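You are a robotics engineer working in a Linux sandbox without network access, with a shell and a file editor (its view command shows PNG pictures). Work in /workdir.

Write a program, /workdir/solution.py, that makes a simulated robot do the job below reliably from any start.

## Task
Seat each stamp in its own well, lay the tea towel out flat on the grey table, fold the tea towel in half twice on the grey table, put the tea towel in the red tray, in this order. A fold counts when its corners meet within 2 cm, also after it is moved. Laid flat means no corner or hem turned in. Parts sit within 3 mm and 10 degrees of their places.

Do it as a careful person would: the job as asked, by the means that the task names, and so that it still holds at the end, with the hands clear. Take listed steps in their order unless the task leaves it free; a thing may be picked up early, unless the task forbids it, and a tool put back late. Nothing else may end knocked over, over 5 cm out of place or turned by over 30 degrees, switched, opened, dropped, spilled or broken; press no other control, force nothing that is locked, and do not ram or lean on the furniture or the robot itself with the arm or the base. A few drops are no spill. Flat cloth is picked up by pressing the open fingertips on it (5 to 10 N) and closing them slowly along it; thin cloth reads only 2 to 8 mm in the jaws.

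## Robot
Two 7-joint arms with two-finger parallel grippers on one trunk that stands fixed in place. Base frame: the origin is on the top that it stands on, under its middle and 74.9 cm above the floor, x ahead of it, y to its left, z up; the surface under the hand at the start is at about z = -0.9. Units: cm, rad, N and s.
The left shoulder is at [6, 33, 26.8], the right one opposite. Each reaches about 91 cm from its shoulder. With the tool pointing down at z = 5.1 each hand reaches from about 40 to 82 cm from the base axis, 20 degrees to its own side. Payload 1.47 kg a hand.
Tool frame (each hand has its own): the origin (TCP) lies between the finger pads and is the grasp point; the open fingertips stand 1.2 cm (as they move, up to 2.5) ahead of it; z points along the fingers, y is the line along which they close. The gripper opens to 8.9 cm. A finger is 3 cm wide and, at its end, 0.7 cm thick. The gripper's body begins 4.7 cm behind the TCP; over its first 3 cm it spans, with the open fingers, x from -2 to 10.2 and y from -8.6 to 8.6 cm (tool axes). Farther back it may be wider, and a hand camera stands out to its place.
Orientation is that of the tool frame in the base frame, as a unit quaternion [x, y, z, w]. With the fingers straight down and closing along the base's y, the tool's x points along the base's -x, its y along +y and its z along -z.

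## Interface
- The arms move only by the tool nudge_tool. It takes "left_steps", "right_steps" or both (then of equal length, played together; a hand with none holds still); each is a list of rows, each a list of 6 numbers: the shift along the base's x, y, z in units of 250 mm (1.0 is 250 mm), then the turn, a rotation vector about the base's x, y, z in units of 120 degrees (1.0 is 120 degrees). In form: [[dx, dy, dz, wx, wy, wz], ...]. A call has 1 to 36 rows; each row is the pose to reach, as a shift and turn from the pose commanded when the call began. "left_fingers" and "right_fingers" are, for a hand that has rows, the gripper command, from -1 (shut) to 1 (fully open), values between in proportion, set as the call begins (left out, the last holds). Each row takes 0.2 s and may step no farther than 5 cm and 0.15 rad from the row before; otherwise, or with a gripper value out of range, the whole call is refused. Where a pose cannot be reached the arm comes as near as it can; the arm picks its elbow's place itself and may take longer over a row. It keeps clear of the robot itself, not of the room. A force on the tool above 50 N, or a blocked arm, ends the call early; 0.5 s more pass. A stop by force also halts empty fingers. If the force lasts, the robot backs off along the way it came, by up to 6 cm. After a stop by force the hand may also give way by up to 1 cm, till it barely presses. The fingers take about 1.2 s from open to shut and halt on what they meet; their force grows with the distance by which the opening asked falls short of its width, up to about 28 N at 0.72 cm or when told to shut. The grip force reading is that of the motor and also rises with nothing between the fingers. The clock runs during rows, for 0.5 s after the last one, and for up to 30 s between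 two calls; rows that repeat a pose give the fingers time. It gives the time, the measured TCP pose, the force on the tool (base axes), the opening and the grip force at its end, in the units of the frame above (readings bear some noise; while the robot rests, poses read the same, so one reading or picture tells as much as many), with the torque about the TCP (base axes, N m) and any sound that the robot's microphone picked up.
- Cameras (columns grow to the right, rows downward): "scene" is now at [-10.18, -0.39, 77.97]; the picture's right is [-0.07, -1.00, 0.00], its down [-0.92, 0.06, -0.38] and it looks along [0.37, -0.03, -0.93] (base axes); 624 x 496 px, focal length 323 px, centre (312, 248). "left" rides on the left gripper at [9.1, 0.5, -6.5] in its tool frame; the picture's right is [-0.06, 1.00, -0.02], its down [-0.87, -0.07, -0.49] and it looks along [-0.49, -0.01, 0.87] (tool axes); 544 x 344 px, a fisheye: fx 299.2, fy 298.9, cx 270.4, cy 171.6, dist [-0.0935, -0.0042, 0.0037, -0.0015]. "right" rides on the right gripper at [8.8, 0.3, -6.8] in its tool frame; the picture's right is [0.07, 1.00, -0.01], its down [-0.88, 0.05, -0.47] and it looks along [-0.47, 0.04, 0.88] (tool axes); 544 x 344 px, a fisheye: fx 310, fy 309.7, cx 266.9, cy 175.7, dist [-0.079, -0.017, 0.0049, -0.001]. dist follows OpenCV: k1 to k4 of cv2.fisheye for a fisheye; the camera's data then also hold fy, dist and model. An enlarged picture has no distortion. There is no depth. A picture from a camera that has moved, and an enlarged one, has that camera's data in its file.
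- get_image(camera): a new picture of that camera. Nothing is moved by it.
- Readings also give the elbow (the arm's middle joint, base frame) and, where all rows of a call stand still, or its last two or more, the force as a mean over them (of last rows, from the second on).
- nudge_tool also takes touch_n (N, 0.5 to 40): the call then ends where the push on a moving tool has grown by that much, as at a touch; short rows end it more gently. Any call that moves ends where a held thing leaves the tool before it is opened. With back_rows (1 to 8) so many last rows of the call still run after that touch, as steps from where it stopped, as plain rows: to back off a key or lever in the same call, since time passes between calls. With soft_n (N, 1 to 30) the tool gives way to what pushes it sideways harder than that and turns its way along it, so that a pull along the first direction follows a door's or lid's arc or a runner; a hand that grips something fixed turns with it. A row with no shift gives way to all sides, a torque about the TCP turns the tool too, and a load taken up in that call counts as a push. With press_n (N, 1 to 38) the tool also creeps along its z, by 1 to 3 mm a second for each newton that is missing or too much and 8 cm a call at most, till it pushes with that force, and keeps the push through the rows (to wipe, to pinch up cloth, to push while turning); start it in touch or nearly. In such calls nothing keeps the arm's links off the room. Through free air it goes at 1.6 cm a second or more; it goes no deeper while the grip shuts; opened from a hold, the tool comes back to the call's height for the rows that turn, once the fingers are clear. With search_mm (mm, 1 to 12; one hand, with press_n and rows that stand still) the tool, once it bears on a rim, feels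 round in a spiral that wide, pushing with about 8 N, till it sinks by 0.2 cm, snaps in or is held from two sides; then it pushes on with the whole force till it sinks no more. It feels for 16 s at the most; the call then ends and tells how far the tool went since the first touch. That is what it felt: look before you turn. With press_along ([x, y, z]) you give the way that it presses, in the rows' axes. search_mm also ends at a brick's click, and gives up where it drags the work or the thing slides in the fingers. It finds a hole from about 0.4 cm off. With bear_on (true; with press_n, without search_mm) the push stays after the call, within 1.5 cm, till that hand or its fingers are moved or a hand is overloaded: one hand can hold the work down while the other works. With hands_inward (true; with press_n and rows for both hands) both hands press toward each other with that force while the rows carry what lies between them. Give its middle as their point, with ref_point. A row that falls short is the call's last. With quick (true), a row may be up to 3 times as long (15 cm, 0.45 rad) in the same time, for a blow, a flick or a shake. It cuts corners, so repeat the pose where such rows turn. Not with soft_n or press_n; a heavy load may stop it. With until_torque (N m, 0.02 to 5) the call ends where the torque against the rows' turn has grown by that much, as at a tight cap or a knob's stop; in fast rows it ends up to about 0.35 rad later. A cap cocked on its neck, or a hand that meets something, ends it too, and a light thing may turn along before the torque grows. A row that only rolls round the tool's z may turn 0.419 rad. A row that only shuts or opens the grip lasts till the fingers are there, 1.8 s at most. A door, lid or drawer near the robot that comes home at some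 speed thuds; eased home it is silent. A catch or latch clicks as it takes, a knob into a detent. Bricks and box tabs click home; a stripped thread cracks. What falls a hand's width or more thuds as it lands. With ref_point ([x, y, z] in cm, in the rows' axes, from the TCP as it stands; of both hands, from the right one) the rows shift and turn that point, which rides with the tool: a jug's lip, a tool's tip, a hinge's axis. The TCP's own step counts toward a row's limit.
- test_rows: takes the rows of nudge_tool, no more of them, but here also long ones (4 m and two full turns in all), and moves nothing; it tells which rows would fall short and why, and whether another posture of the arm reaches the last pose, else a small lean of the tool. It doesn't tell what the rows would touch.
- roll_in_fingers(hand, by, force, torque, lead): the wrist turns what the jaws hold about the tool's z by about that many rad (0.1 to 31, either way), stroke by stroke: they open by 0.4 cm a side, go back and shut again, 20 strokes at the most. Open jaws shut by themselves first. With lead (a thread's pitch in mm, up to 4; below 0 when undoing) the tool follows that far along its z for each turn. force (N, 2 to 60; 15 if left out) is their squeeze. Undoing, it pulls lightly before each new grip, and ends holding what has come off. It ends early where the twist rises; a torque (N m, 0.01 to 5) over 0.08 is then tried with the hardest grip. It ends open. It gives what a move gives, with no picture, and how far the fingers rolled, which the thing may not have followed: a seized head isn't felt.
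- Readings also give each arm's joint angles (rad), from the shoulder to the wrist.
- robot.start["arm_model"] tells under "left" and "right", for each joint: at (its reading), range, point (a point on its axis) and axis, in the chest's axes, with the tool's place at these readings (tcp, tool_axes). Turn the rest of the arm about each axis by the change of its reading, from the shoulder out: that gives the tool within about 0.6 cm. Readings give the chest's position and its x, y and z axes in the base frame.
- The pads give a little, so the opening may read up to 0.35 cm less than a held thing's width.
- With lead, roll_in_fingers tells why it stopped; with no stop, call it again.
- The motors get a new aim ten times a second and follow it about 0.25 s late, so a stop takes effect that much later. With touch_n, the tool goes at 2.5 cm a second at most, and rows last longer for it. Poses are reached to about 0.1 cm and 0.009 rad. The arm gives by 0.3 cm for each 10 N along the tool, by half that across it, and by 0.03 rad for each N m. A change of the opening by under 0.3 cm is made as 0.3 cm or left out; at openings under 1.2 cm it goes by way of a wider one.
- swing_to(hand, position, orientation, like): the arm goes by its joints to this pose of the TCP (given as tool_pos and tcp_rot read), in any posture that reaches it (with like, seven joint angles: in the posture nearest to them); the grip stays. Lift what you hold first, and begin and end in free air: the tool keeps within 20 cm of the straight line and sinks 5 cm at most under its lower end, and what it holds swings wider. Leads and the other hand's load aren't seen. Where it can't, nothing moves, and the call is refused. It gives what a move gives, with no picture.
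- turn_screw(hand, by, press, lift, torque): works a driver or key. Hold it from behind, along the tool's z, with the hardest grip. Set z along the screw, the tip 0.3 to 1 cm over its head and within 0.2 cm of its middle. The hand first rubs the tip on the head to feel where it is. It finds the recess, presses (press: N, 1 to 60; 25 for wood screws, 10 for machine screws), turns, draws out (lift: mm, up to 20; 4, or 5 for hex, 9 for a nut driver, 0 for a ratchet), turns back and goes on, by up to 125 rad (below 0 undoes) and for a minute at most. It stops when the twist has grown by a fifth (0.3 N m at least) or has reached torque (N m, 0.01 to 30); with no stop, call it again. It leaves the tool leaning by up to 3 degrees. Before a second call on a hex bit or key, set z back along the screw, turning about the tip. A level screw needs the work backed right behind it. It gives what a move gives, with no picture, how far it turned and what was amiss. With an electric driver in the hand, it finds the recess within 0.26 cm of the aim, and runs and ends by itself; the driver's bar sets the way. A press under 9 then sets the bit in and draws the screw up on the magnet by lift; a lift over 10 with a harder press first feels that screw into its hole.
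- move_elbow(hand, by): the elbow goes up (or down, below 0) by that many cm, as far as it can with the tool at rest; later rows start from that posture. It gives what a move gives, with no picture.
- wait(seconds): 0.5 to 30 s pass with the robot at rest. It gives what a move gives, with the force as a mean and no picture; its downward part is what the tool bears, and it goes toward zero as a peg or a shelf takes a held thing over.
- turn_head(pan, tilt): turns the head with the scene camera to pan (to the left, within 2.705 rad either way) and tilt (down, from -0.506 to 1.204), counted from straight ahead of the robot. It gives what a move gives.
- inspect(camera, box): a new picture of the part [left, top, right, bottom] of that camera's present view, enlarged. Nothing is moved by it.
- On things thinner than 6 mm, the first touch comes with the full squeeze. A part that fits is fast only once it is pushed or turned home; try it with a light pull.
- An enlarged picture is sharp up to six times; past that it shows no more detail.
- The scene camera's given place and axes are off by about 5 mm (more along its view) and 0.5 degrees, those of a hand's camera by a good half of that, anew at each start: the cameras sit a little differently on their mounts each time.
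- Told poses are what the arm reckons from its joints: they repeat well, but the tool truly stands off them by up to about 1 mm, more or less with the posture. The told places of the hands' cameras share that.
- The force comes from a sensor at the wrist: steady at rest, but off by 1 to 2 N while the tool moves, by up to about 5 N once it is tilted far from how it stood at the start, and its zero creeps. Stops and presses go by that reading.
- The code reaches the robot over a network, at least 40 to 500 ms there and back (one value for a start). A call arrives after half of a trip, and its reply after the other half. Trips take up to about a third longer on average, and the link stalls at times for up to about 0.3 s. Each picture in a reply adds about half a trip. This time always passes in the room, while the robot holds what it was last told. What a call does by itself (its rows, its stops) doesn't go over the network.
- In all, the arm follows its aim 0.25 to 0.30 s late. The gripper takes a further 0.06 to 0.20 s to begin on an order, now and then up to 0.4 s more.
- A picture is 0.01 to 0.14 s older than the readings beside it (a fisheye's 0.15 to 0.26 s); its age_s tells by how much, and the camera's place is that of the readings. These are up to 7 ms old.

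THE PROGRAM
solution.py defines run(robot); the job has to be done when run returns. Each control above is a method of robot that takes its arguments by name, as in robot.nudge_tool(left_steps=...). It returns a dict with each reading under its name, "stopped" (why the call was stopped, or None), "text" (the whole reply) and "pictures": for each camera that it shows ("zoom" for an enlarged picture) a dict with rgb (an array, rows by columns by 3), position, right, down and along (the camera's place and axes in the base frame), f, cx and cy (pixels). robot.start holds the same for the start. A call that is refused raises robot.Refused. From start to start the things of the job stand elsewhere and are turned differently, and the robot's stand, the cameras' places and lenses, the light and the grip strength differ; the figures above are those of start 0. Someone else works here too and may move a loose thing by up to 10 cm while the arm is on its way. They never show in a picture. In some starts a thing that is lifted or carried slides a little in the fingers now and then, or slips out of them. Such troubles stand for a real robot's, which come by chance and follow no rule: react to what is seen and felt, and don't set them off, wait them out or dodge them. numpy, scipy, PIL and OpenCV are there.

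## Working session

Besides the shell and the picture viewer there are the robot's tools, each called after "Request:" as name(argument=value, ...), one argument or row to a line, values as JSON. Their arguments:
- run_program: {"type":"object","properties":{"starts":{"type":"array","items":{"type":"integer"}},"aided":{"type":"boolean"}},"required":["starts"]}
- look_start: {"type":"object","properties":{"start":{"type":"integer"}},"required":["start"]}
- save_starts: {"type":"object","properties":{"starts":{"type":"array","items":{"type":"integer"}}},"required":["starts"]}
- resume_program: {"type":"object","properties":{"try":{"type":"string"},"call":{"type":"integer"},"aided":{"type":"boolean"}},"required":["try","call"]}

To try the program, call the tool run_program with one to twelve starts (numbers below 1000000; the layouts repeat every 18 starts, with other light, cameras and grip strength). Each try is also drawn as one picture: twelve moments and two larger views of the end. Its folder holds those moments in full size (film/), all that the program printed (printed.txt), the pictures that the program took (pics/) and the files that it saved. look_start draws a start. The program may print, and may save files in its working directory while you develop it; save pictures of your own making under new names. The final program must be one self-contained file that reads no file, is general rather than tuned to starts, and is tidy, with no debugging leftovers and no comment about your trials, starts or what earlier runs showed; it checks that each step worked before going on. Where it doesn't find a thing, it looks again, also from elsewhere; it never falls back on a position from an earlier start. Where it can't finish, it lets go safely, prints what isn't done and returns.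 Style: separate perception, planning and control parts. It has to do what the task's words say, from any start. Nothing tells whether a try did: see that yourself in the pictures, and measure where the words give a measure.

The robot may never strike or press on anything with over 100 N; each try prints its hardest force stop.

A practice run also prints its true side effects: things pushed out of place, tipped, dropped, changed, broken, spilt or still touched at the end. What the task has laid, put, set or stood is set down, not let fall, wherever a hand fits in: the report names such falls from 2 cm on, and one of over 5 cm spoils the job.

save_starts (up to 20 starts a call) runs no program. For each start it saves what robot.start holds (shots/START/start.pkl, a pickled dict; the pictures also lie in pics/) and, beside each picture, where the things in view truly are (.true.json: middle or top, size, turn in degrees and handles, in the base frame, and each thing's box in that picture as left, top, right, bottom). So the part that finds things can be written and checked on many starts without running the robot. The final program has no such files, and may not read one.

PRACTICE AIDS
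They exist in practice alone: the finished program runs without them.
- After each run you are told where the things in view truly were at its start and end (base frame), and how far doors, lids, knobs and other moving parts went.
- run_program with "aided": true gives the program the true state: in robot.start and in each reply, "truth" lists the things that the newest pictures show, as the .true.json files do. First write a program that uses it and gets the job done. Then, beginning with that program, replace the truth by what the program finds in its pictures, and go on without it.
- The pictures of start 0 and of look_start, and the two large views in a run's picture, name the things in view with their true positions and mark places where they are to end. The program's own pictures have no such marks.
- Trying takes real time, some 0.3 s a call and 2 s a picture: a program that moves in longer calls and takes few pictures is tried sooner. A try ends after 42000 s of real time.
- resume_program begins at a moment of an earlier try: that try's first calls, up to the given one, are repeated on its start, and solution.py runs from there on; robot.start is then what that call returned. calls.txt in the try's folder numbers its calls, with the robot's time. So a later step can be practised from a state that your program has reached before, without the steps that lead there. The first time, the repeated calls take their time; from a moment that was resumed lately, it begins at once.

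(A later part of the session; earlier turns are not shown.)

```bash
cd /workdir && sed -n 420,540p src/i_towel.py && cat src/z_run.py && cat src/g_plan.py
```

```text
        self.arms.move({hand: self.arms.shifted(hand, at(turned((0, 5 * give * SIDE[hand]), yaw), 0)) for hand in HANDS},
                       step=0.1, touch_n=1.8)
        starts = {hand: self._tips(hand)[:2] for hand in HANDS}
        swing(slice(8), give)
        for hand, seen in self._corners_seen(stage, near, -1).items():
            near[hand] += (seen - near[hand]) * (0.5, 0.9)      # the slanting view tells less about depth
        swing(slice(8, 10), give)
        swing(slice(10, None), 1.6 * give)
        self._lay_lip(scoop, yaw, self._release(scoop, yaw, OFF_THE_FOLD))

    def _crease(self, stage, scoop, hem_shows):
        """See that the new fold has come out well, and press both its ends flat."""
        sheet = self.measure()
        self._in_shape(stage, sheet)
        if not hem_shows(self.plan, sheet):
            raise Setback("the hem lies turned back")
        self.bench.park()
        self._pat(scoop, sheet.yaw, {hand: self.over(sheet.inside(corner, 1.3), stage.height) for hand, corner in zip(HANDS, (0, 3))})
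        return self._in_shape(stage, self.measure())

    def _pat(self, scoop, yaw, points):
        self.arms.move({hand: scoop.way(hand, points[hand], yaw, ((0, 6, 0), (0, 0.3, 0))) for hand in HANDS}, 3, 1.25)
        self.press_on(HANDS, 6)
        self.arms.shift(HANDS, 6 * UP, step=3)

    def _take_far_edge(self, stage, sheet):
        """Bring the towel to the table's edge and scoop it up there.

        Gives the scoop and, for each hand, how much cloth it holds and where the near corner on its side lies.
        """
        for _ in range(5):
            sheet, edge, yaw = self._in_shape(stage, sheet), self.bench.table.edge(1), self.bench.table.yaw
            far = dict(zip(HANDS, sheet.corners[[0, 3]]))
            self.bench.park()
            if max(abs(edge.distance(far[hand]) - EDGE_GAP) for hand in HANDS) > 0.6 or norm(sheet.point(1, 0) - self._goal(stage)) > 3:
                self._slide(stage, sheet)
            else:
                scoop = stage.scoop.within_reach({hand: self.over(edge.foot(self._inset(hand, far[hand])), 0) for hand in HANDS}, yaw)
                self._astride(scoop, far, 6)
                far = self._corners_seen(stage, far, 1)
                if len(far) == len(HANDS):
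                    behind = {hand: np.clip(edge.distance(far[hand]) - EDGE_GAP, -1.0, 1.3) for hand in HANDS}
                    scoop = scoop._replace(lip=scoop.lip + max(behind.values()))
                    self._astride(scoop, far, 5)
                    self._astride(scoop, far, stage.height + 0.2)
                    drawn = sheet._replace(corners=sheet.corners - (EDGE_GAP + scoop.lip) * edge.normal)
                    if self._scoop(scoop):
                        return scoop, {hand: scoop.lip - behind[hand] for hand in HANDS}, dict(zip(HANDS, drawn.corners[1:3]))
                    self.arms.stay(HANDS, 6.5)
                    self.arms.shift(HANDS, 6 * UP, step=2)
                    self.bench.park()
                    self._slide(stage, drawn)
            sheet = self.measure()
        raise Setback("the towel does not come to the table's edge")

    def _corners_seen(self, stage, expected, end):
        """Those of the far (1) or near (-1) corners that the hands' cameras find near where they are expected."""
        seen = {}
        for hand in HANDS:
            with suppress(Setback):
                plan = self.cameras.plan(hand, self.over(expected[hand], 0.7 * stage.height), 9, 0.06)
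                seen[hand] = corner_near(self.outline(plan, flat=True), expected[hand],
                                         turned(np.diag((end, SIDE[hand])), self.bench.table.yaw))
        return {hand: corner for hand, corner in seen.items() if corner is not None}

    def _slide(self, stage, sheet):
        """Press the spread fingertips on the towel and move it as a whole, until its far edge lies along the table's."""
        def route(hand, shares, z):
            return [Pose(at(middle + share * shift + turned(points[hand] - middle, share * turn), z), sheet.yaw + share * turn)
                    for share in shares]

        arms, opening, middle = self.arms, 7.0, sheet.point(0, 0)
        points = {hand: sheet.point(*place) for hand, place in stage.presses.items()}
        turn = wrap(self.bench.table.yaw - sheet.yaw - 0.8) + 0.8
        shift = self._goal(stage) - turned(sheet.point(1, 0) - middle, turn) - middle
        arms.move({hand: route(hand, [0], self.bench.z + 10) for hand in points}, opening=opening)
        arms.move({hand: route(hand, [0], self.bench.z + tip_ahead(opening) + 0.9) for hand in points}, step=3)
        self.press_on(points, 4)
        shares = np.linspace(0, 1, 2 + int(abs(turn) / 0.12))[1:]
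        arms.move({hand: route(hand, shares, arms.position(hand)[2]) for hand in points}, step=1.5, press_n=4)
        arms.shift(points, 6 * UP, step=3)

    def _inset(self, hand, corner):
        return corner + turned((0, -SIDE[hand] * FINGER_WIDTH / 2), self.bench.table.yaw)

    def _astride(self, scoop, corners, height):
        table = self.bench.table
        hems = {hand: self.over(table.edge(1).foot(self._inset(hand, corners[hand]), EDGE_GAP), height) for hand in HANDS}
        self.arms.move({hand: scoop.astride(hand, hems[hand], table.yaw) for hand in HANDS}, 3, scoop.opening)

    def _scoop(self, scoop):
        """The near finger draws the hem over the table's edge, and the far one turns it up between the pads."""
        arms, edge = self.arms, self.bench.table.edge(1)
        self.press_on(HANDS, 5)
        for width in (scoop.opening, 3.5, 2.2, 1.25):
            inside = 0.1 + width / 2 * np.sin(scoop.lean) ** 2
            arms.move({hand: arms.shifted(hand, at((inside - edge.distance(self._tips(hand))) * edge.normal, 0))
                       for hand in HANDS}, 0.4, width, press_n=5)
        return self.shut_and_lift(HANDS)

    def _release(self, scoop, yaw, stops):
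        """Open wide and leave so that the rear fingers brush the upturned hem down. Gives where they held it."""
        feet = {hand: self._tips(hand) for hand in HANDS}
        self.arms.stay(HANDS, 2.5)
        self.arms.move({hand: scoop.way(hand, feet[hand], yaw, stops, 6.5) for hand in HANDS}, 1.0, 6.5)
        return feet

    def _lay_lip(self, scoop, yaw, feet):
        """Stroke the hem that the fingers held at those points flat."""
        lean = 0.08
        for up, step in ((4.5, 2), (-0.2, 1.5)):
            self.arms.move({hand: scoop.pose(hand, feet[hand] + at(turned((3.0, 0.3 * SIDE[hand]), yaw), up), yaw, lean)
                            for hand in HANDS}, step, 1.25)
        self.sweep(HANDS, at(-direction(yaw), lean))

# ======================================================================================
# The job as a whole
# ======================================================================================

STEPS = ("seat the stamps", "lay the towel out flat", "fold it once", "fold it again", "put it in the tray")
TROUBLES = (Setback, ValueError, IndexError, cv2.error)      # a picture that shows too little can make a fit fail


class Job:
    """Takes the steps in their order and keeps track of those that stand done."""

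    def __init__(self, robot):
        self.bench = Bench(robot)
        self.stamps, self.tray = Stamps(self.bench), Tray(self.bench)
        self.done = []

    def work(self):
        self.bench.get_to_know()
        self.stamps.run()
        self.done = [STEPS[0]]
        spreading, folding = Spreading(self.bench, self.tray), Folding(self.bench, self.tray)
        for attempt in range(12):
            try:
                sheet = spreading.run(handled=attempt > 0)
                self.done.append(STEPS[1])
                for name, step in zip(STEPS[2:], (folding.first_fold, folding.second_fold, folding.put_in_tray)):
                    sheet = step(sheet)
                    self.done.append(name)
                return
            except TROUBLES as trouble:
                print(f"Starting over with the towel: {trouble}.")
            del self.done[1:]
            folding.let_go()
            with suppress(*TROUBLES):
                folding.take_from_tray()
        raise Setback("the towel could not be folded and put away")

    def check_stamps(self):
        """See that the stamps still sit in their wells."""
        if self.done:
            self.done.remove(STEPS[0])
            self.stamps.run()
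            self.done.append(STEPS[0])


def run(robot):
    job = Job(robot)
    for part in (job.work, job.tray.put_back, job.check_stamps, job.bench.park):
        try:
            part()
        except TROUBLES as trouble:
            print(f"Gave up: {trouble}.")
    undone = [step for step in STEPS if step not in job.done]
    print(f"Not done: {', '.join(undone)}." if undone else "All steps are done.")
def loose_end(outline, tip):
    """A point of the outline where the towel can be taken, be it a corner or not."""
    inward = unit(outline[norm(outline - tip) < 6].mean(0) - tip)
    return Corner(tip, turned(inward, 0.7), turned(inward, -0.7), 0.0)


def first_corner(outline, corners, tried):
    """A free corner within easy reach and away from the place that was tried last, or else the heap's nearest end."""
    def worth(corner):
        return min(corner.score, 0.88) + 0.003 * norm(corner.tip - tried) - norm(reach_lean(corner.hand, at(corner.tip, 0)))

    return max((corner for corner in corners if corner.true), key=worth,
               default=loose_end(outline, outline[outline[:, 0].argmin()]))


def far_end(outline, corners, toward, hand, held):
    """The corner diagonally across from the one in the hand, or else the end that lies farthest in that direction."""
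    tips = [corner.tip for corner in corners if corner.true and corner.hand == hand
            and norm(corner.tip - held) > 25 and unit(corner.tip - held) @ corner.outward > 0.6]
    return loose_end(outline, max(tips or outline, key=lambda tip: (min(norm(tip - held), 22), tip @ toward)))


def partner(corners, hand, held):
    """The tip of the fanned-out towel that shares its long hem with the corner in the hand, or None."""
    corners = [corner.suited_to(OTHER[hand]) for corner in corners if corner.hand != hand or not corner.true]
    fitting = [corner for corner in corners
               if 24 < norm(held - corner.tip) < TOWEL_LENGTH and unit(held - corner.tip) @ corner.long > 0.6]
    best = max(fitting, key=lambda corner: (corner.true, -corner.tip[0]), default=None)
    return best and best._replace(score=1.0)


def corner_grip(corner):
    """Where to pinch and with what yaw: at a true corner the fingers close along the long hem."""
    if not corner.true:
        return corner.tip - 3.3 * corner.outward, heading(-corner.outward)
    inward = turned(corner.long, SIDE[corner.hand] * np.pi / 2)
    return corner.tip + 3.1 * corner.long + 1.7 * inward, heading(inward)


def hem_strokes(sheet):
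    """For each hem that is not straight yet: the corners for the left and the right hand, and how far to pull."""
    hems = ((1, 0), (1, 2), (3, 2), (0, 3))
    return [(*hems[i], 0.5 + sheet.lacking[i] / 2) for i in np.argsort(sheet.lacking) if sheet.lacking[i] > 1.0]


def squaring_strokes(sheet):
    """The pull along the shorter diagonal, if the towel lies askew."""
    diagonal = (1, 3) if sheet.skew > 0 else (0, 2)
    return [(*diagonal, 0.4 + 0.32 * abs(sheet.skew))] if abs(sheet.skew) > 0.9 else []


def lies_flat(sheet):
    """Its edges are straight and in proportion, and the cloth fills all four corners."""
    scale = sheet.size[1] / TOWEL_LENGTH
    misfit = np.abs(sheet.sides - scale * np.tile((TOWEL_WIDTH, TOWEL_LENGTH), 2)).max()
    return 0.93 < scale < 1.1 and misfit < 1.8 and sheet.gaps.max() < 1.3 and sheet.dent < 1.5


class Scoop(namedtuple("Scoop", "lean lip splay")):
    """How the fingers take a hem at the table's edge.

    The hand leans outward, so that its far finger reaches under the hem, and lip cm of cloth come to
    stand between the pads. Hands that are close together stand back to back and splay apart.
    """

    @property
    def opening(self):
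        return (self.lip + 2.5) / np.cos(self.lean)

    def axes(self, hand, ahead, lean):
        """The fingers close along the heading ahead; leant, the far one reaches lower."""
        inward = ahead - SIDE[hand] * np.pi / 2
        return leaning(-lean * direction(ahead)) @ tool_axes(inward + np.pi * (self.splay > 0), self.splay * direction(inward))

    def pose(self, hand, tips, ahead, lean=0.0, opening=0.0):
        axes = self.axes(hand, ahead, lean)
        return exact_pose(hand, tips - tip_ahead(opening) * axes[:, 2], axes)

    def within_reach(self, tips, ahead):
        """The same scoop, leaning no more than the arms' length allows at those points."""
        for lean in np.linspace(self.lean, 0.3, 25):
            if all(arm_stretch(hand, tips[hand], self.axes(hand, ahead, lean)[:, 2]) < LONGEST_STRETCH for hand in tips):
                break
        return self._replace(lean=lean)

    def astride(self, hand, hem, ahead):
        """The pose with the near fingertip on the cloth behind that point of the hem."""
        half = self.opening / 2
        to_middle = at((half * np.cos(self.lean) - self.lip) * direction(ahead), -half * np.sin(self.lean))
        return self.pose(hand, hem + to_middle, ahead, self.lean, self.opening)

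    def folding_arc(self, hand, start, goal, ahead):
        """The way of the held hem over the fold. It comes down at a slant, so that it never draws the fold too far."""
        poses = []
        for angle in np.linspace(0, np.pi, 13)[1:]:
            left = (1 + np.cos(angle)) / 2
            tips = goal + left * (start - goal) + min(0.36 * np.sin(angle), 0.9 * left) * norm(goal - start) * UP
            poses.append(self.pose(hand, tips, ahead, self.lean * max(0.0, 1 - angle)))
        return poses

    def way(self, hand, origin, ahead, stops, opening=0.0):
        """Poses for stops that each tell how far ahead of origin, how far above it, and the lean."""
        return [self.pose(hand, origin + at(forward * direction(ahead), up), ahead, lean, opening) for forward, up, lean in stops]


class Stage(namedtuple("Stage", "size slack height presses scoop")):
    """How the towel lies at the table's edge when flat, folded once or folded twice.

    size is its depth and breadth, slack by how much a poor fold may enlarge them, and height that of
    its top layer. presses tell where the hands slide it, in fractions of the half extents.
    """

    def facing(self, sheet, ahead=0.6):
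        """The sheet with the edge that is to be taken as its far one, or None if it is out of shape."""
        def fits(one):
            excess = one.sides - np.tile(self.size, 2)
            return (excess > -2.5).all() and (excess < np.tile(self.slack, 2)).all() and one.gaps.max() < 2.6

        return max(filter(fits, map(sheet.rolled, range(4))), key=lambda one: np.cos(one.yaw - ahead), default=None)


FLAT = Stage((TOWEL_WIDTH, TOWEL_LENGTH), (3, 3), 0.3, {"left": (0.85, 0.76), "right": (0.85, -0.76)}, Scoop(0.45, 2.2, 0.0))
HALVED = Stage((TOWEL_LENGTH, TOWEL_WIDTH / 2), (2.6, 1.5), 0.6, {"left": (0.78, 0), "right": (-0.78, 0)}, Scoop(0.48, 2.4, 0.12))
QUARTERED = Stage((TOWEL_LENGTH / 2, TOWEL_WIDTH / 2), (1.9, 2.4), 1.1, {"left": (0.1, 0)}, Scoop(0.52, 3.7, 0.12))

PEELING = ((-1, 5, 0.35), (-4, 11, 0.3), (-9, 16, 0.25), (-14, 20, 0.2), (-16, 25, 0.2))
LAYING = ((-18, 25, 0.3), (-18, 21, 0.3), (-16, 18, 0.3), (-10, 14, 0.3), (-5, 9, 0.3), (-1.5, 4, 0.25), (0, 1.6, 0.25))
OFF_THE_FOLD = ((-1.6, 0.7, 0.15), (-4.5, 1.1, 0.25), (-4.5, 5.0, 0.15))
OFF_THE_LOAD = ((1.6, 1.1, -0.2), (5.8, 1.2, -0.2), (5.8, 5.4, -0.2))
```

```bash
cd /workdir && cat src/h_job.py && cat src/f_plan.py
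```

```text
# ======================================================================================
# The job: getting to know the workplace
# ======================================================================================

TOUCH_GIVE = 0.1      # how far the arm gives at a light touch


class Bench:
    """The robot at its table, and what it has found out about both."""

    def __init__(self, robot):
        self.arms = Arms(robot)
        self.cameras = Cameras(self.arms)
        self.table = None     # its outline
        self.board = None     # the outline of the board under the stamp holder
        self.z = 0.0          # the table's height

    def over(self, p, height):
        return at(p, self.z + height)

    def park(self, hands=HANDS, aside=30):
        self.arms.move({hand: Pose(self.over((46, aside * SIDE[hand]), 24), 0.6 * SIDE[hand]) for hand in hands})

    def overview(self, camera="scene"):
        return self.cameras.plan(camera, self.over((38, 0), 0), np.array([34, 70]), 0.25)

    def get_to_know(self):
        for aside in (30, 45, 20):
            self.park(aside=aside)
            plan = self.overview()
            bare = bare_table(plan)
            if plan.area(bare) > 1000:
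                break
            self.cameras.greys.clear()
        else:
            raise Setback("the table is not in sight")
        self.table = find_table(plan)
        self.arms.wall = self.table.edge(-1)
        holder = find_holder(plan, (self.table.depth(plan.xy) > 9) & (plan.xy[..., 1] < 10))
        if holder:
            self.board = board_under(holder)
            bare &= self.board.depth(plan.xy) < 0
        spot = free_spot(plan, bare & (plan.xy[..., 0] > 18) & (norm(plan.xy - SHOULDER["right"]) > 22), (28, -14))
        for hand in HANDS:
            own = self.overview(hand)
            where = plan.grown(bare, -3) & own.seen & (own.light > 0.7 * np.median(own.light[bare & own.seen]))
            where &= own.light <= max(GLARE, np.percentile(own.light[where], 3))
            self.cameras.greys[hand] = tuple(np.median(chroma(np.log(own.rgb[where] + 4.0)), 1))
        self._feel_table("right", spot)

    def _feel_table(self, hand, spot):
        arms = self.arms
        arms.move({hand: [Pose(self.over(spot, height), azimuth(hand, spot)) for height in (14, TIP + 1.5)]}, opening=0)
        if not arms.shift([hand], -4 * UP, step=0.2, touch_n=3):
            raise Setback("the table was not felt")
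        self.z = (arms.position(hand) + TIP * arms.axes(hand)[:, 2])[2] + TOUCH_GIVE
        arms.go(hand, self.over(spot, 14), opening=FULL_OPENING)


# ======================================================================================
# The job: the stamps
# ======================================================================================

class Stamps:
    """Seats each stamp in its well, with the right hand."""

    HAND = "right"

    def __init__(self, bench):
        self.bench, self.arms, self.cameras = bench, bench.arms, bench.cameras
        self.holder = None    # its top face
        self.seated = {}      # the faces of the stamps that were seen to sit in their wells
        self.doubts = dict.fromkeys(SHAPES, 0)      # how often in a row a close look has not shown it upright

    def run(self):
        if self.holder is None:
            self._measure_holder()
        tries, placed = dict.fromkeys(SHAPES, 0), {}
        while True:
            stamps, toppled, spare = self._survey({**placed, **self.seated})
            wells = self._inspect_holder(stamps)
            stamps.update(self.seated)
            waiting = [shape for shape in SHAPES if shape not in self.seated and tries[shape] < 7]
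            if not waiting:
                break
            shape = min(waiting, key=lambda one: (tries[one], *awkwardness(one, stamps, wells, self.holder)))
            tries[shape], placed = tries[shape] + 1, {}
            with suppress(Setback):
                if shape in stamps:
                    knobs = knobs_around(shape, stamps) + ([toppled.knob] if toppled else [])
                    placed[shape] = self._place(shape, stamps[shape], wells.get(shape), spare, knobs, tries[shape])
                else:
                    self.doubts[shape] = 0
                    self._stand_up(self._find_toppled(toppled, stamps, tries[shape]), spare)
            self._let_go()
        if len(self.seated) < len(SHAPES):
            raise Setback("not seated: " + ", ".join(shape.name for shape in SHAPES if shape not in self.seated))

    def _view(self, target, distance, slant, reach, cell, yaw=0.0, lean=(0.0, 0.0), opening=FULL_OPENING):
        self.arms.move({self.HAND: viewpoint(self.HAND, target, distance, slant, yaw, lean)}, opening=opening)
        return self.cameras.plan(self.HAND, target, reach, cell)

    def _wide_views(self):
        """Plans of the board and then of the table around it, with the cells that lie on the table."""
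        targets = [(38, -35), (48, -52), (31, -54), (31, -35), (32, -12), (42, 6), (48, -15)]
        for target in ([self.bench.board.point(0.35, 0)] if self.bench.board else []) + targets:
            with suppress(Setback):
                plan = self._view(self.bench.over(target, 2), 36, 0.36, 23, 0.1)
                yield plan, self.bench.table.depth(plan.xy) > -1

    def _measure_holder(self):
        """See the wells from all sides; that tells where they are and how the camera sits."""
        for plan, on_table in self._wide_views():
            box = find_holder(plan, on_table)
            if not box:
                continue
            sightings = []
            for distance, yaw, lean in ((25, -1.7, (0, 0)), (22, 0, (0, 0.45)), (19, 0, (0, 0)), (32, 0, (-0.4, 0)),
                                        (22, 0, (0, -0.45)), (25, 1.7, (0, 0))):
                close = self._view(self.bench.over(box.centre, 2), distance, 0.35, 10.5, 0.04, yaw, lean)
                sightings.append((close.view, find_wells(close)))
            if sum(len(wells) > 1 for _, wells in sightings) < 4:
                continue
            error, places, misfit = calibrate(sightings)
            if misfit < 2:
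                self.cameras.errors[self.HAND] = error
                self.holder = holder_face(places, sightings, error)
                self.bench.board = board_under(box)
                return
        raise Setback("the stamp holder was not found")

    def _survey(self, stamps):
        """Where the holder and the other stamps are now, any toppled one, and a spare place to put one down."""
        looks, spare = [], None
        for plan, on_table in self._wide_views():
            if spare is None:
                box = find_holder(plan, on_table)
                if box:
                    self.holder = self.holder._replace(centre=at(box.centre, self.holder.centre[2]), yaw=box.yaw)
                    self.bench.board = board_under(box)
                spare = spare_place(plan, on_table, self.bench.board.point(0.4, 0.3))
            allowed = clear_of_towel(plan, on_table)
            found = find_stamps(plan, allowed, self.holder.scale, stamps)
            stamps = {shape: face for shape, face in found.items() if shape in stamps or self.doubts[shape] < 2}
            if len(stamps) == len(SHAPES):
                return stamps, None, spare
            looks.append((plan, allowed & self._beside_holder(plan)))
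        glimpses = (find_toppled(plan, clear_of_stamps(plan, allowed, stamps)) for plan, allowed in looks)
        return stamps, max(filter(None, glimpses), key=lambda toppled: toppled.score, default=None), spare

    def _beside_holder(self, plan):
        holder = Box(self.holder.centre[:2], HOLDER_SIZE * self.holder.scale, self.holder.yaw)
        return (self.bench.table.depth(plan.xy) > 0.5) & (holder.depth(plan.xy) < -1.0)

    def _inspect_holder(self, stamps):
        """Look at the holder until each well is seen empty or with its stamp seated. Gives the empty ones."""
        holder, wells, sightings = self.holder, {}, {shape: [] for shape in SHAPES}
        height = (BASE_HEIGHT - WELL_DEPTH) * holder.scale
        for yaw, lean in ((0, (0, 0)), (0, (0, 0.45)), (0, (0, -0.45)), (1.5, (0, 0))):
            plan = self._view(holder.centre, 22 + 2 * yaw, 0.3, 11, 0.04, yaw, lean)
            wells = {**find_wells(plan, holder), **wells}
            self.seated = {shape: face for shape, face in self.seated.items() if shape not in wells}
            for shape in stamps.keys() - wells.keys() - self.seated.keys():
                place = at(stamps[shape].centre, holder.centre[2] + height)
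                sightings[shape] += filter(None, [sight_stamp(Plan(plan.view, place, 3.5, 0.03, plan.grey, False), shape)])
                face = locate_stamp(shape, sightings[shape], holder.scale)
                if face and sits_in_well(face, holder):
                    self.seated[shape] = face
            if len(wells) + len(self.seated) == len(SHAPES):
                break
        return wells

    def _place(self, shape, stamp, well, spare, knobs, tries):
        """Seat the stamp; if it covers its well or does not go in, put it on the spare place. Gives where it went."""
        aside = (well or stamp)._replace(centre=at(spare, self.holder.centre[2]), lean=np.zeros(2))
        hold = self._pick(shape, stamp, well or aside)
        if not (well and self._seat(hold, well, knobs, tries)):
            self._carry(hold, aside, knobs)
        return self._held_face(hold)

    def _pick(self, shape, stamp, goal):
        """Look at the stamp from above and from the side, and take it by its knob."""
        arms, hand, scale = self.arms, self.HAND, self.holder.scale
        self.doubts[shape] += 1
        hold, stamp = plan_hold(hand, shape, stamp._replace(lean=np.zeros(2)), goal)
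        above = sight_stamp(self._view(stamp.centre, 16, 0.2, 3.5, 0.02, hold.pose(stamp).yaw, opening=3.4), shape)
        if above is None:
            raise Setback("the stamp has gone")
        seen = fit_face(shape, [above], match_face(shape, above, scale, PLAY, 0.5), PLAY, height=0.5, lean=0.1)
        hold, seen = plan_hold(hand, shape, seen._replace(lean=np.zeros(2)), goal)
        arms.move({hand: hold.pose(seen, 3.6)})
        stamp = locate_stamp(shape, [above, sight_stamp(self.cameras.plan(hand, seen.centre, 3.2, 0.02), shape)], scale)
        if stamp is None:
            raise Setback("the stamp has moved")
        self.doubts[shape] = 0
        if sits_in_well(stamp, self.holder):
            self.seated[shape] = stamp
            raise Setback("the stamp is already seated")
        hold, stamp = plan_hold(hand, shape, stamp, goal)
        arms.move({hand: hold.pose(stamp, 2.9)}, step=2, opening=2.9)
        if arms.move({hand: hold.pose(stamp)}, step=0.5, touch_n=5):
            if (self._held_face(hold).centre - stamp.centre) @ stamp.up > 0.8:
                raise Setback("the fingers met something")
        arms.stay([hand], 0)
        self._check_hold()
        return hold

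    def _check_hold(self):
        if not 0.9 < self.arms.opening(self.HAND) < 2.2:
            raise Setback("the stamp is not in the fingers")

    def _held_face(self, hold):
        return hold.face(self.arms.position(self.HAND), self.arms.axes(self.HAND), self.holder.scale)

    def _carry(self, hold, goal, knobs):
        """Take the stamp to just over the goal, as low as the other stamps allow."""
        start, rise = self._held_face(hold), BASE_HEIGHT * goal.scale + 1.3
        turn = low_detour(start.centre[:2], goal.centre[:2], knobs)
        z = max(goal.centre[2] + rise + (KNOB_HEIGHT * goal.scale if turn is None else 0), start.centre[2] + 1.2)
        way = [start._replace(centre=at(start.centre, z), lean=goal.lean), goal._replace(centre=at(goal.centre, z))]
        if turn is not None:
            way.insert(1, goal._replace(centre=at(turn, z)))
        self.arms.move({self.HAND: [hold.pose(start, 1.0)] + [hold.pose(face) for face in way] + [hold.pose(goal, rise)]},
                       step=1.8)
        self._check_hold()

    def _seat(self, hold, well, knobs, tries):
        """Lower the stamp into its well, feeling for it if it lands on the rim. Tells whether it went in."""
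        def depth():
            return BASE_HEIGHT * well.scale - (self._held_face(hold).centre - well.centre) @ well.up

        self._carry(hold, well, knobs)
        self.arms.move({self.HAND: hold.pose(well, -0.3)}, step=0.25, touch_n=3)
        self.arms.stay([self.HAND], rows=4, press_n=4, press_along=[0, 0, -1])
        touched = depth()
        if touched < 0.45 + 0.1 * tries:
            self.arms.stay([self.HAND], rows=2, press_n=6, search_mm=4, press_along=[0, 0, -1])
        return depth() > min(0.52, touched + 0.35)

    def _find_toppled(self, glimpse, stamps, tries):
        """Look closely for a stamp on its side: where one was glimpsed beside the holder, or else on the holder."""
        toppled = None
        if glimpse:
            plan = self._view(self.bench.over(glimpse.knob - 1.5 * direction(glimpse.yaw), 2), 18, 0.15, 6, 0.06)
            toppled = find_toppled(plan, clear_of_stamps(plan, self._beside_holder(plan), stamps))
        yaws = np.linspace(-2.5, 2.5, 6) + 0.25 * (tries % 3 - 1)
        toppled = toppled or find_rubber([self._view(self.holder.centre + 1.3 * UP, 26, 0.6, 11, 0.06, yaw) for yaw in yaws], stamps)
        if toppled is None:
            raise Setback("a stamp is not in sight")
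        return toppled

    def _stand_up(self, toppled, spare):
        """Take a toppled stamp by its knob, and tilt the hand until the stamp settles on its foot."""
        arms, hand, over = self.arms, self.HAND, self.bench.over
        ahead = azimuth(hand, toppled.knob)
        yaw = ahead + np.clip(wrap(toppled.yaw - ahead), -2.95, 2.95)
        arms.move({hand: [Pose(over(toppled.knob, height), yaw) for height in (14, 9)]}, opening=3.8)
        arms.shift([hand], -7 * UP, step=0.4, touch_n=3)
        arms.shift([hand], 0.1 * UP)
        arms.stay([hand], 0)
        self._check_hold()
        behind, flat = spare - (0, 1.5), (0.0, 1.33)
        arms.move({hand: [Pose(over(toppled.knob, 10)), Pose(over(spare, 10), np.pi / 2),
                          Pose(over(behind, 10), np.pi / 2, flat)]}, step=2)
        arms.shift([hand], -7.3 * UP, step=0.3, touch_n=2)
        arms.stay([hand], 3.2, rows=4)
        arms.move({hand: [arms.shifted(hand, np.array([0, -4, up])) for up in (2.5, 7)] + [Pose(over(behind, 14), 0.0)]},
                  step=3)

    def _let_go(self):
        """Set down what is still held, open and rise."""
        arms, hand = self.arms, self.HAND
        if hand in arms.gripping:
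            if arms.opening(hand) > 0.5 and arms.force(hand)[2] < 1.5:
                with suppress(Setback):
                    arms.shift([hand], -7 * UP, step=0.3, touch_n=3)
            arms.stay([hand], arms.opening(hand) + 1.3)
        arms.shift([hand], 4 * UP, step=2)


# ======================================================================================
# Planning
# ======================================================================================

CAMERA = np.array([9.0, 0.0, -6.7])       # about where a hand's camera sits in its tool frame
GRASP_HEIGHT = TIP + 0.55                 # of the TCP over a stamp's face


def viewpoint(hand, target, distance, slant, yaw=0.0, lean=(0.0, 0.0)):
    """The pose from which the hand's camera sees the target, slant rad off the fingers' direction."""
    sight = CAMERA + distance * np.array([-np.sin(slant), 0.0, np.cos(slant)])
    position = target - tool_axes(yaw, lean) @ sight
    for _ in range(6):
        position = (position + target - tool_axes(yaw, lean + reach_lean(hand, position)) @ sight) / 2
    return Pose(position, yaw, lean)


def free_spot(plan, free, near, enough=6.0):
    """A point with free table all around it, close to near."""
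    room = ndi.distance_transform_edt(np.pad(free, 1))[1:-1, 1:-1] * plan.cell
    room = np.minimum(room, enough) - 0.1 * norm(plan.xy - near)
    return plan.xy[np.unravel_index(room.argmax(), room.shape)]


def spare_place(plan, on_table, near):
    """Free ground for a stamp, with room to its right for a hand that lies on its side."""
    grey = plan.closed(plan.seen & (np.abs(plan.yellow + 0.04) < 0.08) & (np.abs(plan.red) < 0.08), 0.3)
    inside = plan.grown(on_table, -5)
    beside = sum(plan.sample(inside & bare_wood(plan), plan.xy - (0, by)) for by in (4, 8, 12))
    return free_spot(plan, inside & grey & (beside == 0), near, 4.5)


class Hold(namedtuple("Hold", "hand offset axes")):
    """The tool's position and axes as seen from the face of the stamp that it holds."""

    def pose(self, face, rise=0.0):
        """The tool's pose that has the stamp at face, or so much above it."""
        return exact_pose(self.hand, face.centre + face.axes @ (self.offset + rise * UP), face.axes @ self.axes)

    def face(self, position, axes, scale):
        """Where the stamp is while the tool stands so."""
        own = axes @ self.axes.T
        return Face(position - own @ self.offset, *yaw_and_lean(own * (1, -1, -1)), scale, 0.0)


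def plan_hold(hand, shape, stamp, goal):
    """A hold that turns the wrist least and leaves the arm room at both ends, and which like yaw counts."""
    turn = wrap(goal.yaw - stamp.yaw, shape.period)
    yaw = turn - np.clip(turn, -1.9, 1.9)
    needs = []
    for face, own in ((goal, yaw), (stamp, yaw - turn)):
        wanted = reach_lean(hand, at(face.centre[:2] - 24 * face.lean, 9.0))
        needs.append(np.clip(wanted @ direction(own), -0.25, 0.25))
    lean = direction(yaw) * max(needs, key=abs)
    hold = Hold(hand, GRASP_HEIGHT * UP, goal.axes.T @ tool_axes(yaw, goal.lean + lean))
    return hold, stamp._replace(yaw=goal.yaw - turn)


def low_detour(start, goal, knobs):
    """The turning point of a short way that takes a stamp past all knobs, or None."""
    ticks = np.arange(-12, 12.1, 1.0)
    turns = (start + goal) / 2 + np.stack(np.meshgrid(ticks, ticks), -1).reshape(-1, 2)
    turns = turns[turns[:, 0] >= min(start[0], goal[0])]
    shares = np.linspace(0, 1, 30)[:, None, None]
    ways = np.concatenate([start + (turns - start) * shares, goal + (turns - goal) * shares])
    room = np.min([np.full(len(turns), 4.4)] + [norm(ways - knob).min(0) for knob in knobs], 0)
    best = np.argmax(room - 0.02 * (norm(turns - start) + norm(turns - goal)))
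    return turns[best] if room[best] > 3.6 else None


def knobs_around(shape, stamps):
    return [face.centre[:2] for other, face in stamps.items() if other is not shape]


def awkwardness(shape, stamps, wells, holder):
    """Ranks the stamps: first a toppled one, then those that can be carried low, and near wells before far ones."""
    if shape not in stamps:
        return -1, 0.0
    if shape not in wells:
        return 2, norm(stamps[shape].centre - holder.centre)
    hemmed_in = low_detour(stamps[shape].centre[:2], wells[shape].centre[:2], knobs_around(shape, stamps)) is None
    ahead, aside = (wells[shape].centre - holder.centre) @ holder.axes[:, :2]
    return int(hemmed_in), ahead + 0.3 * abs(aside)
```

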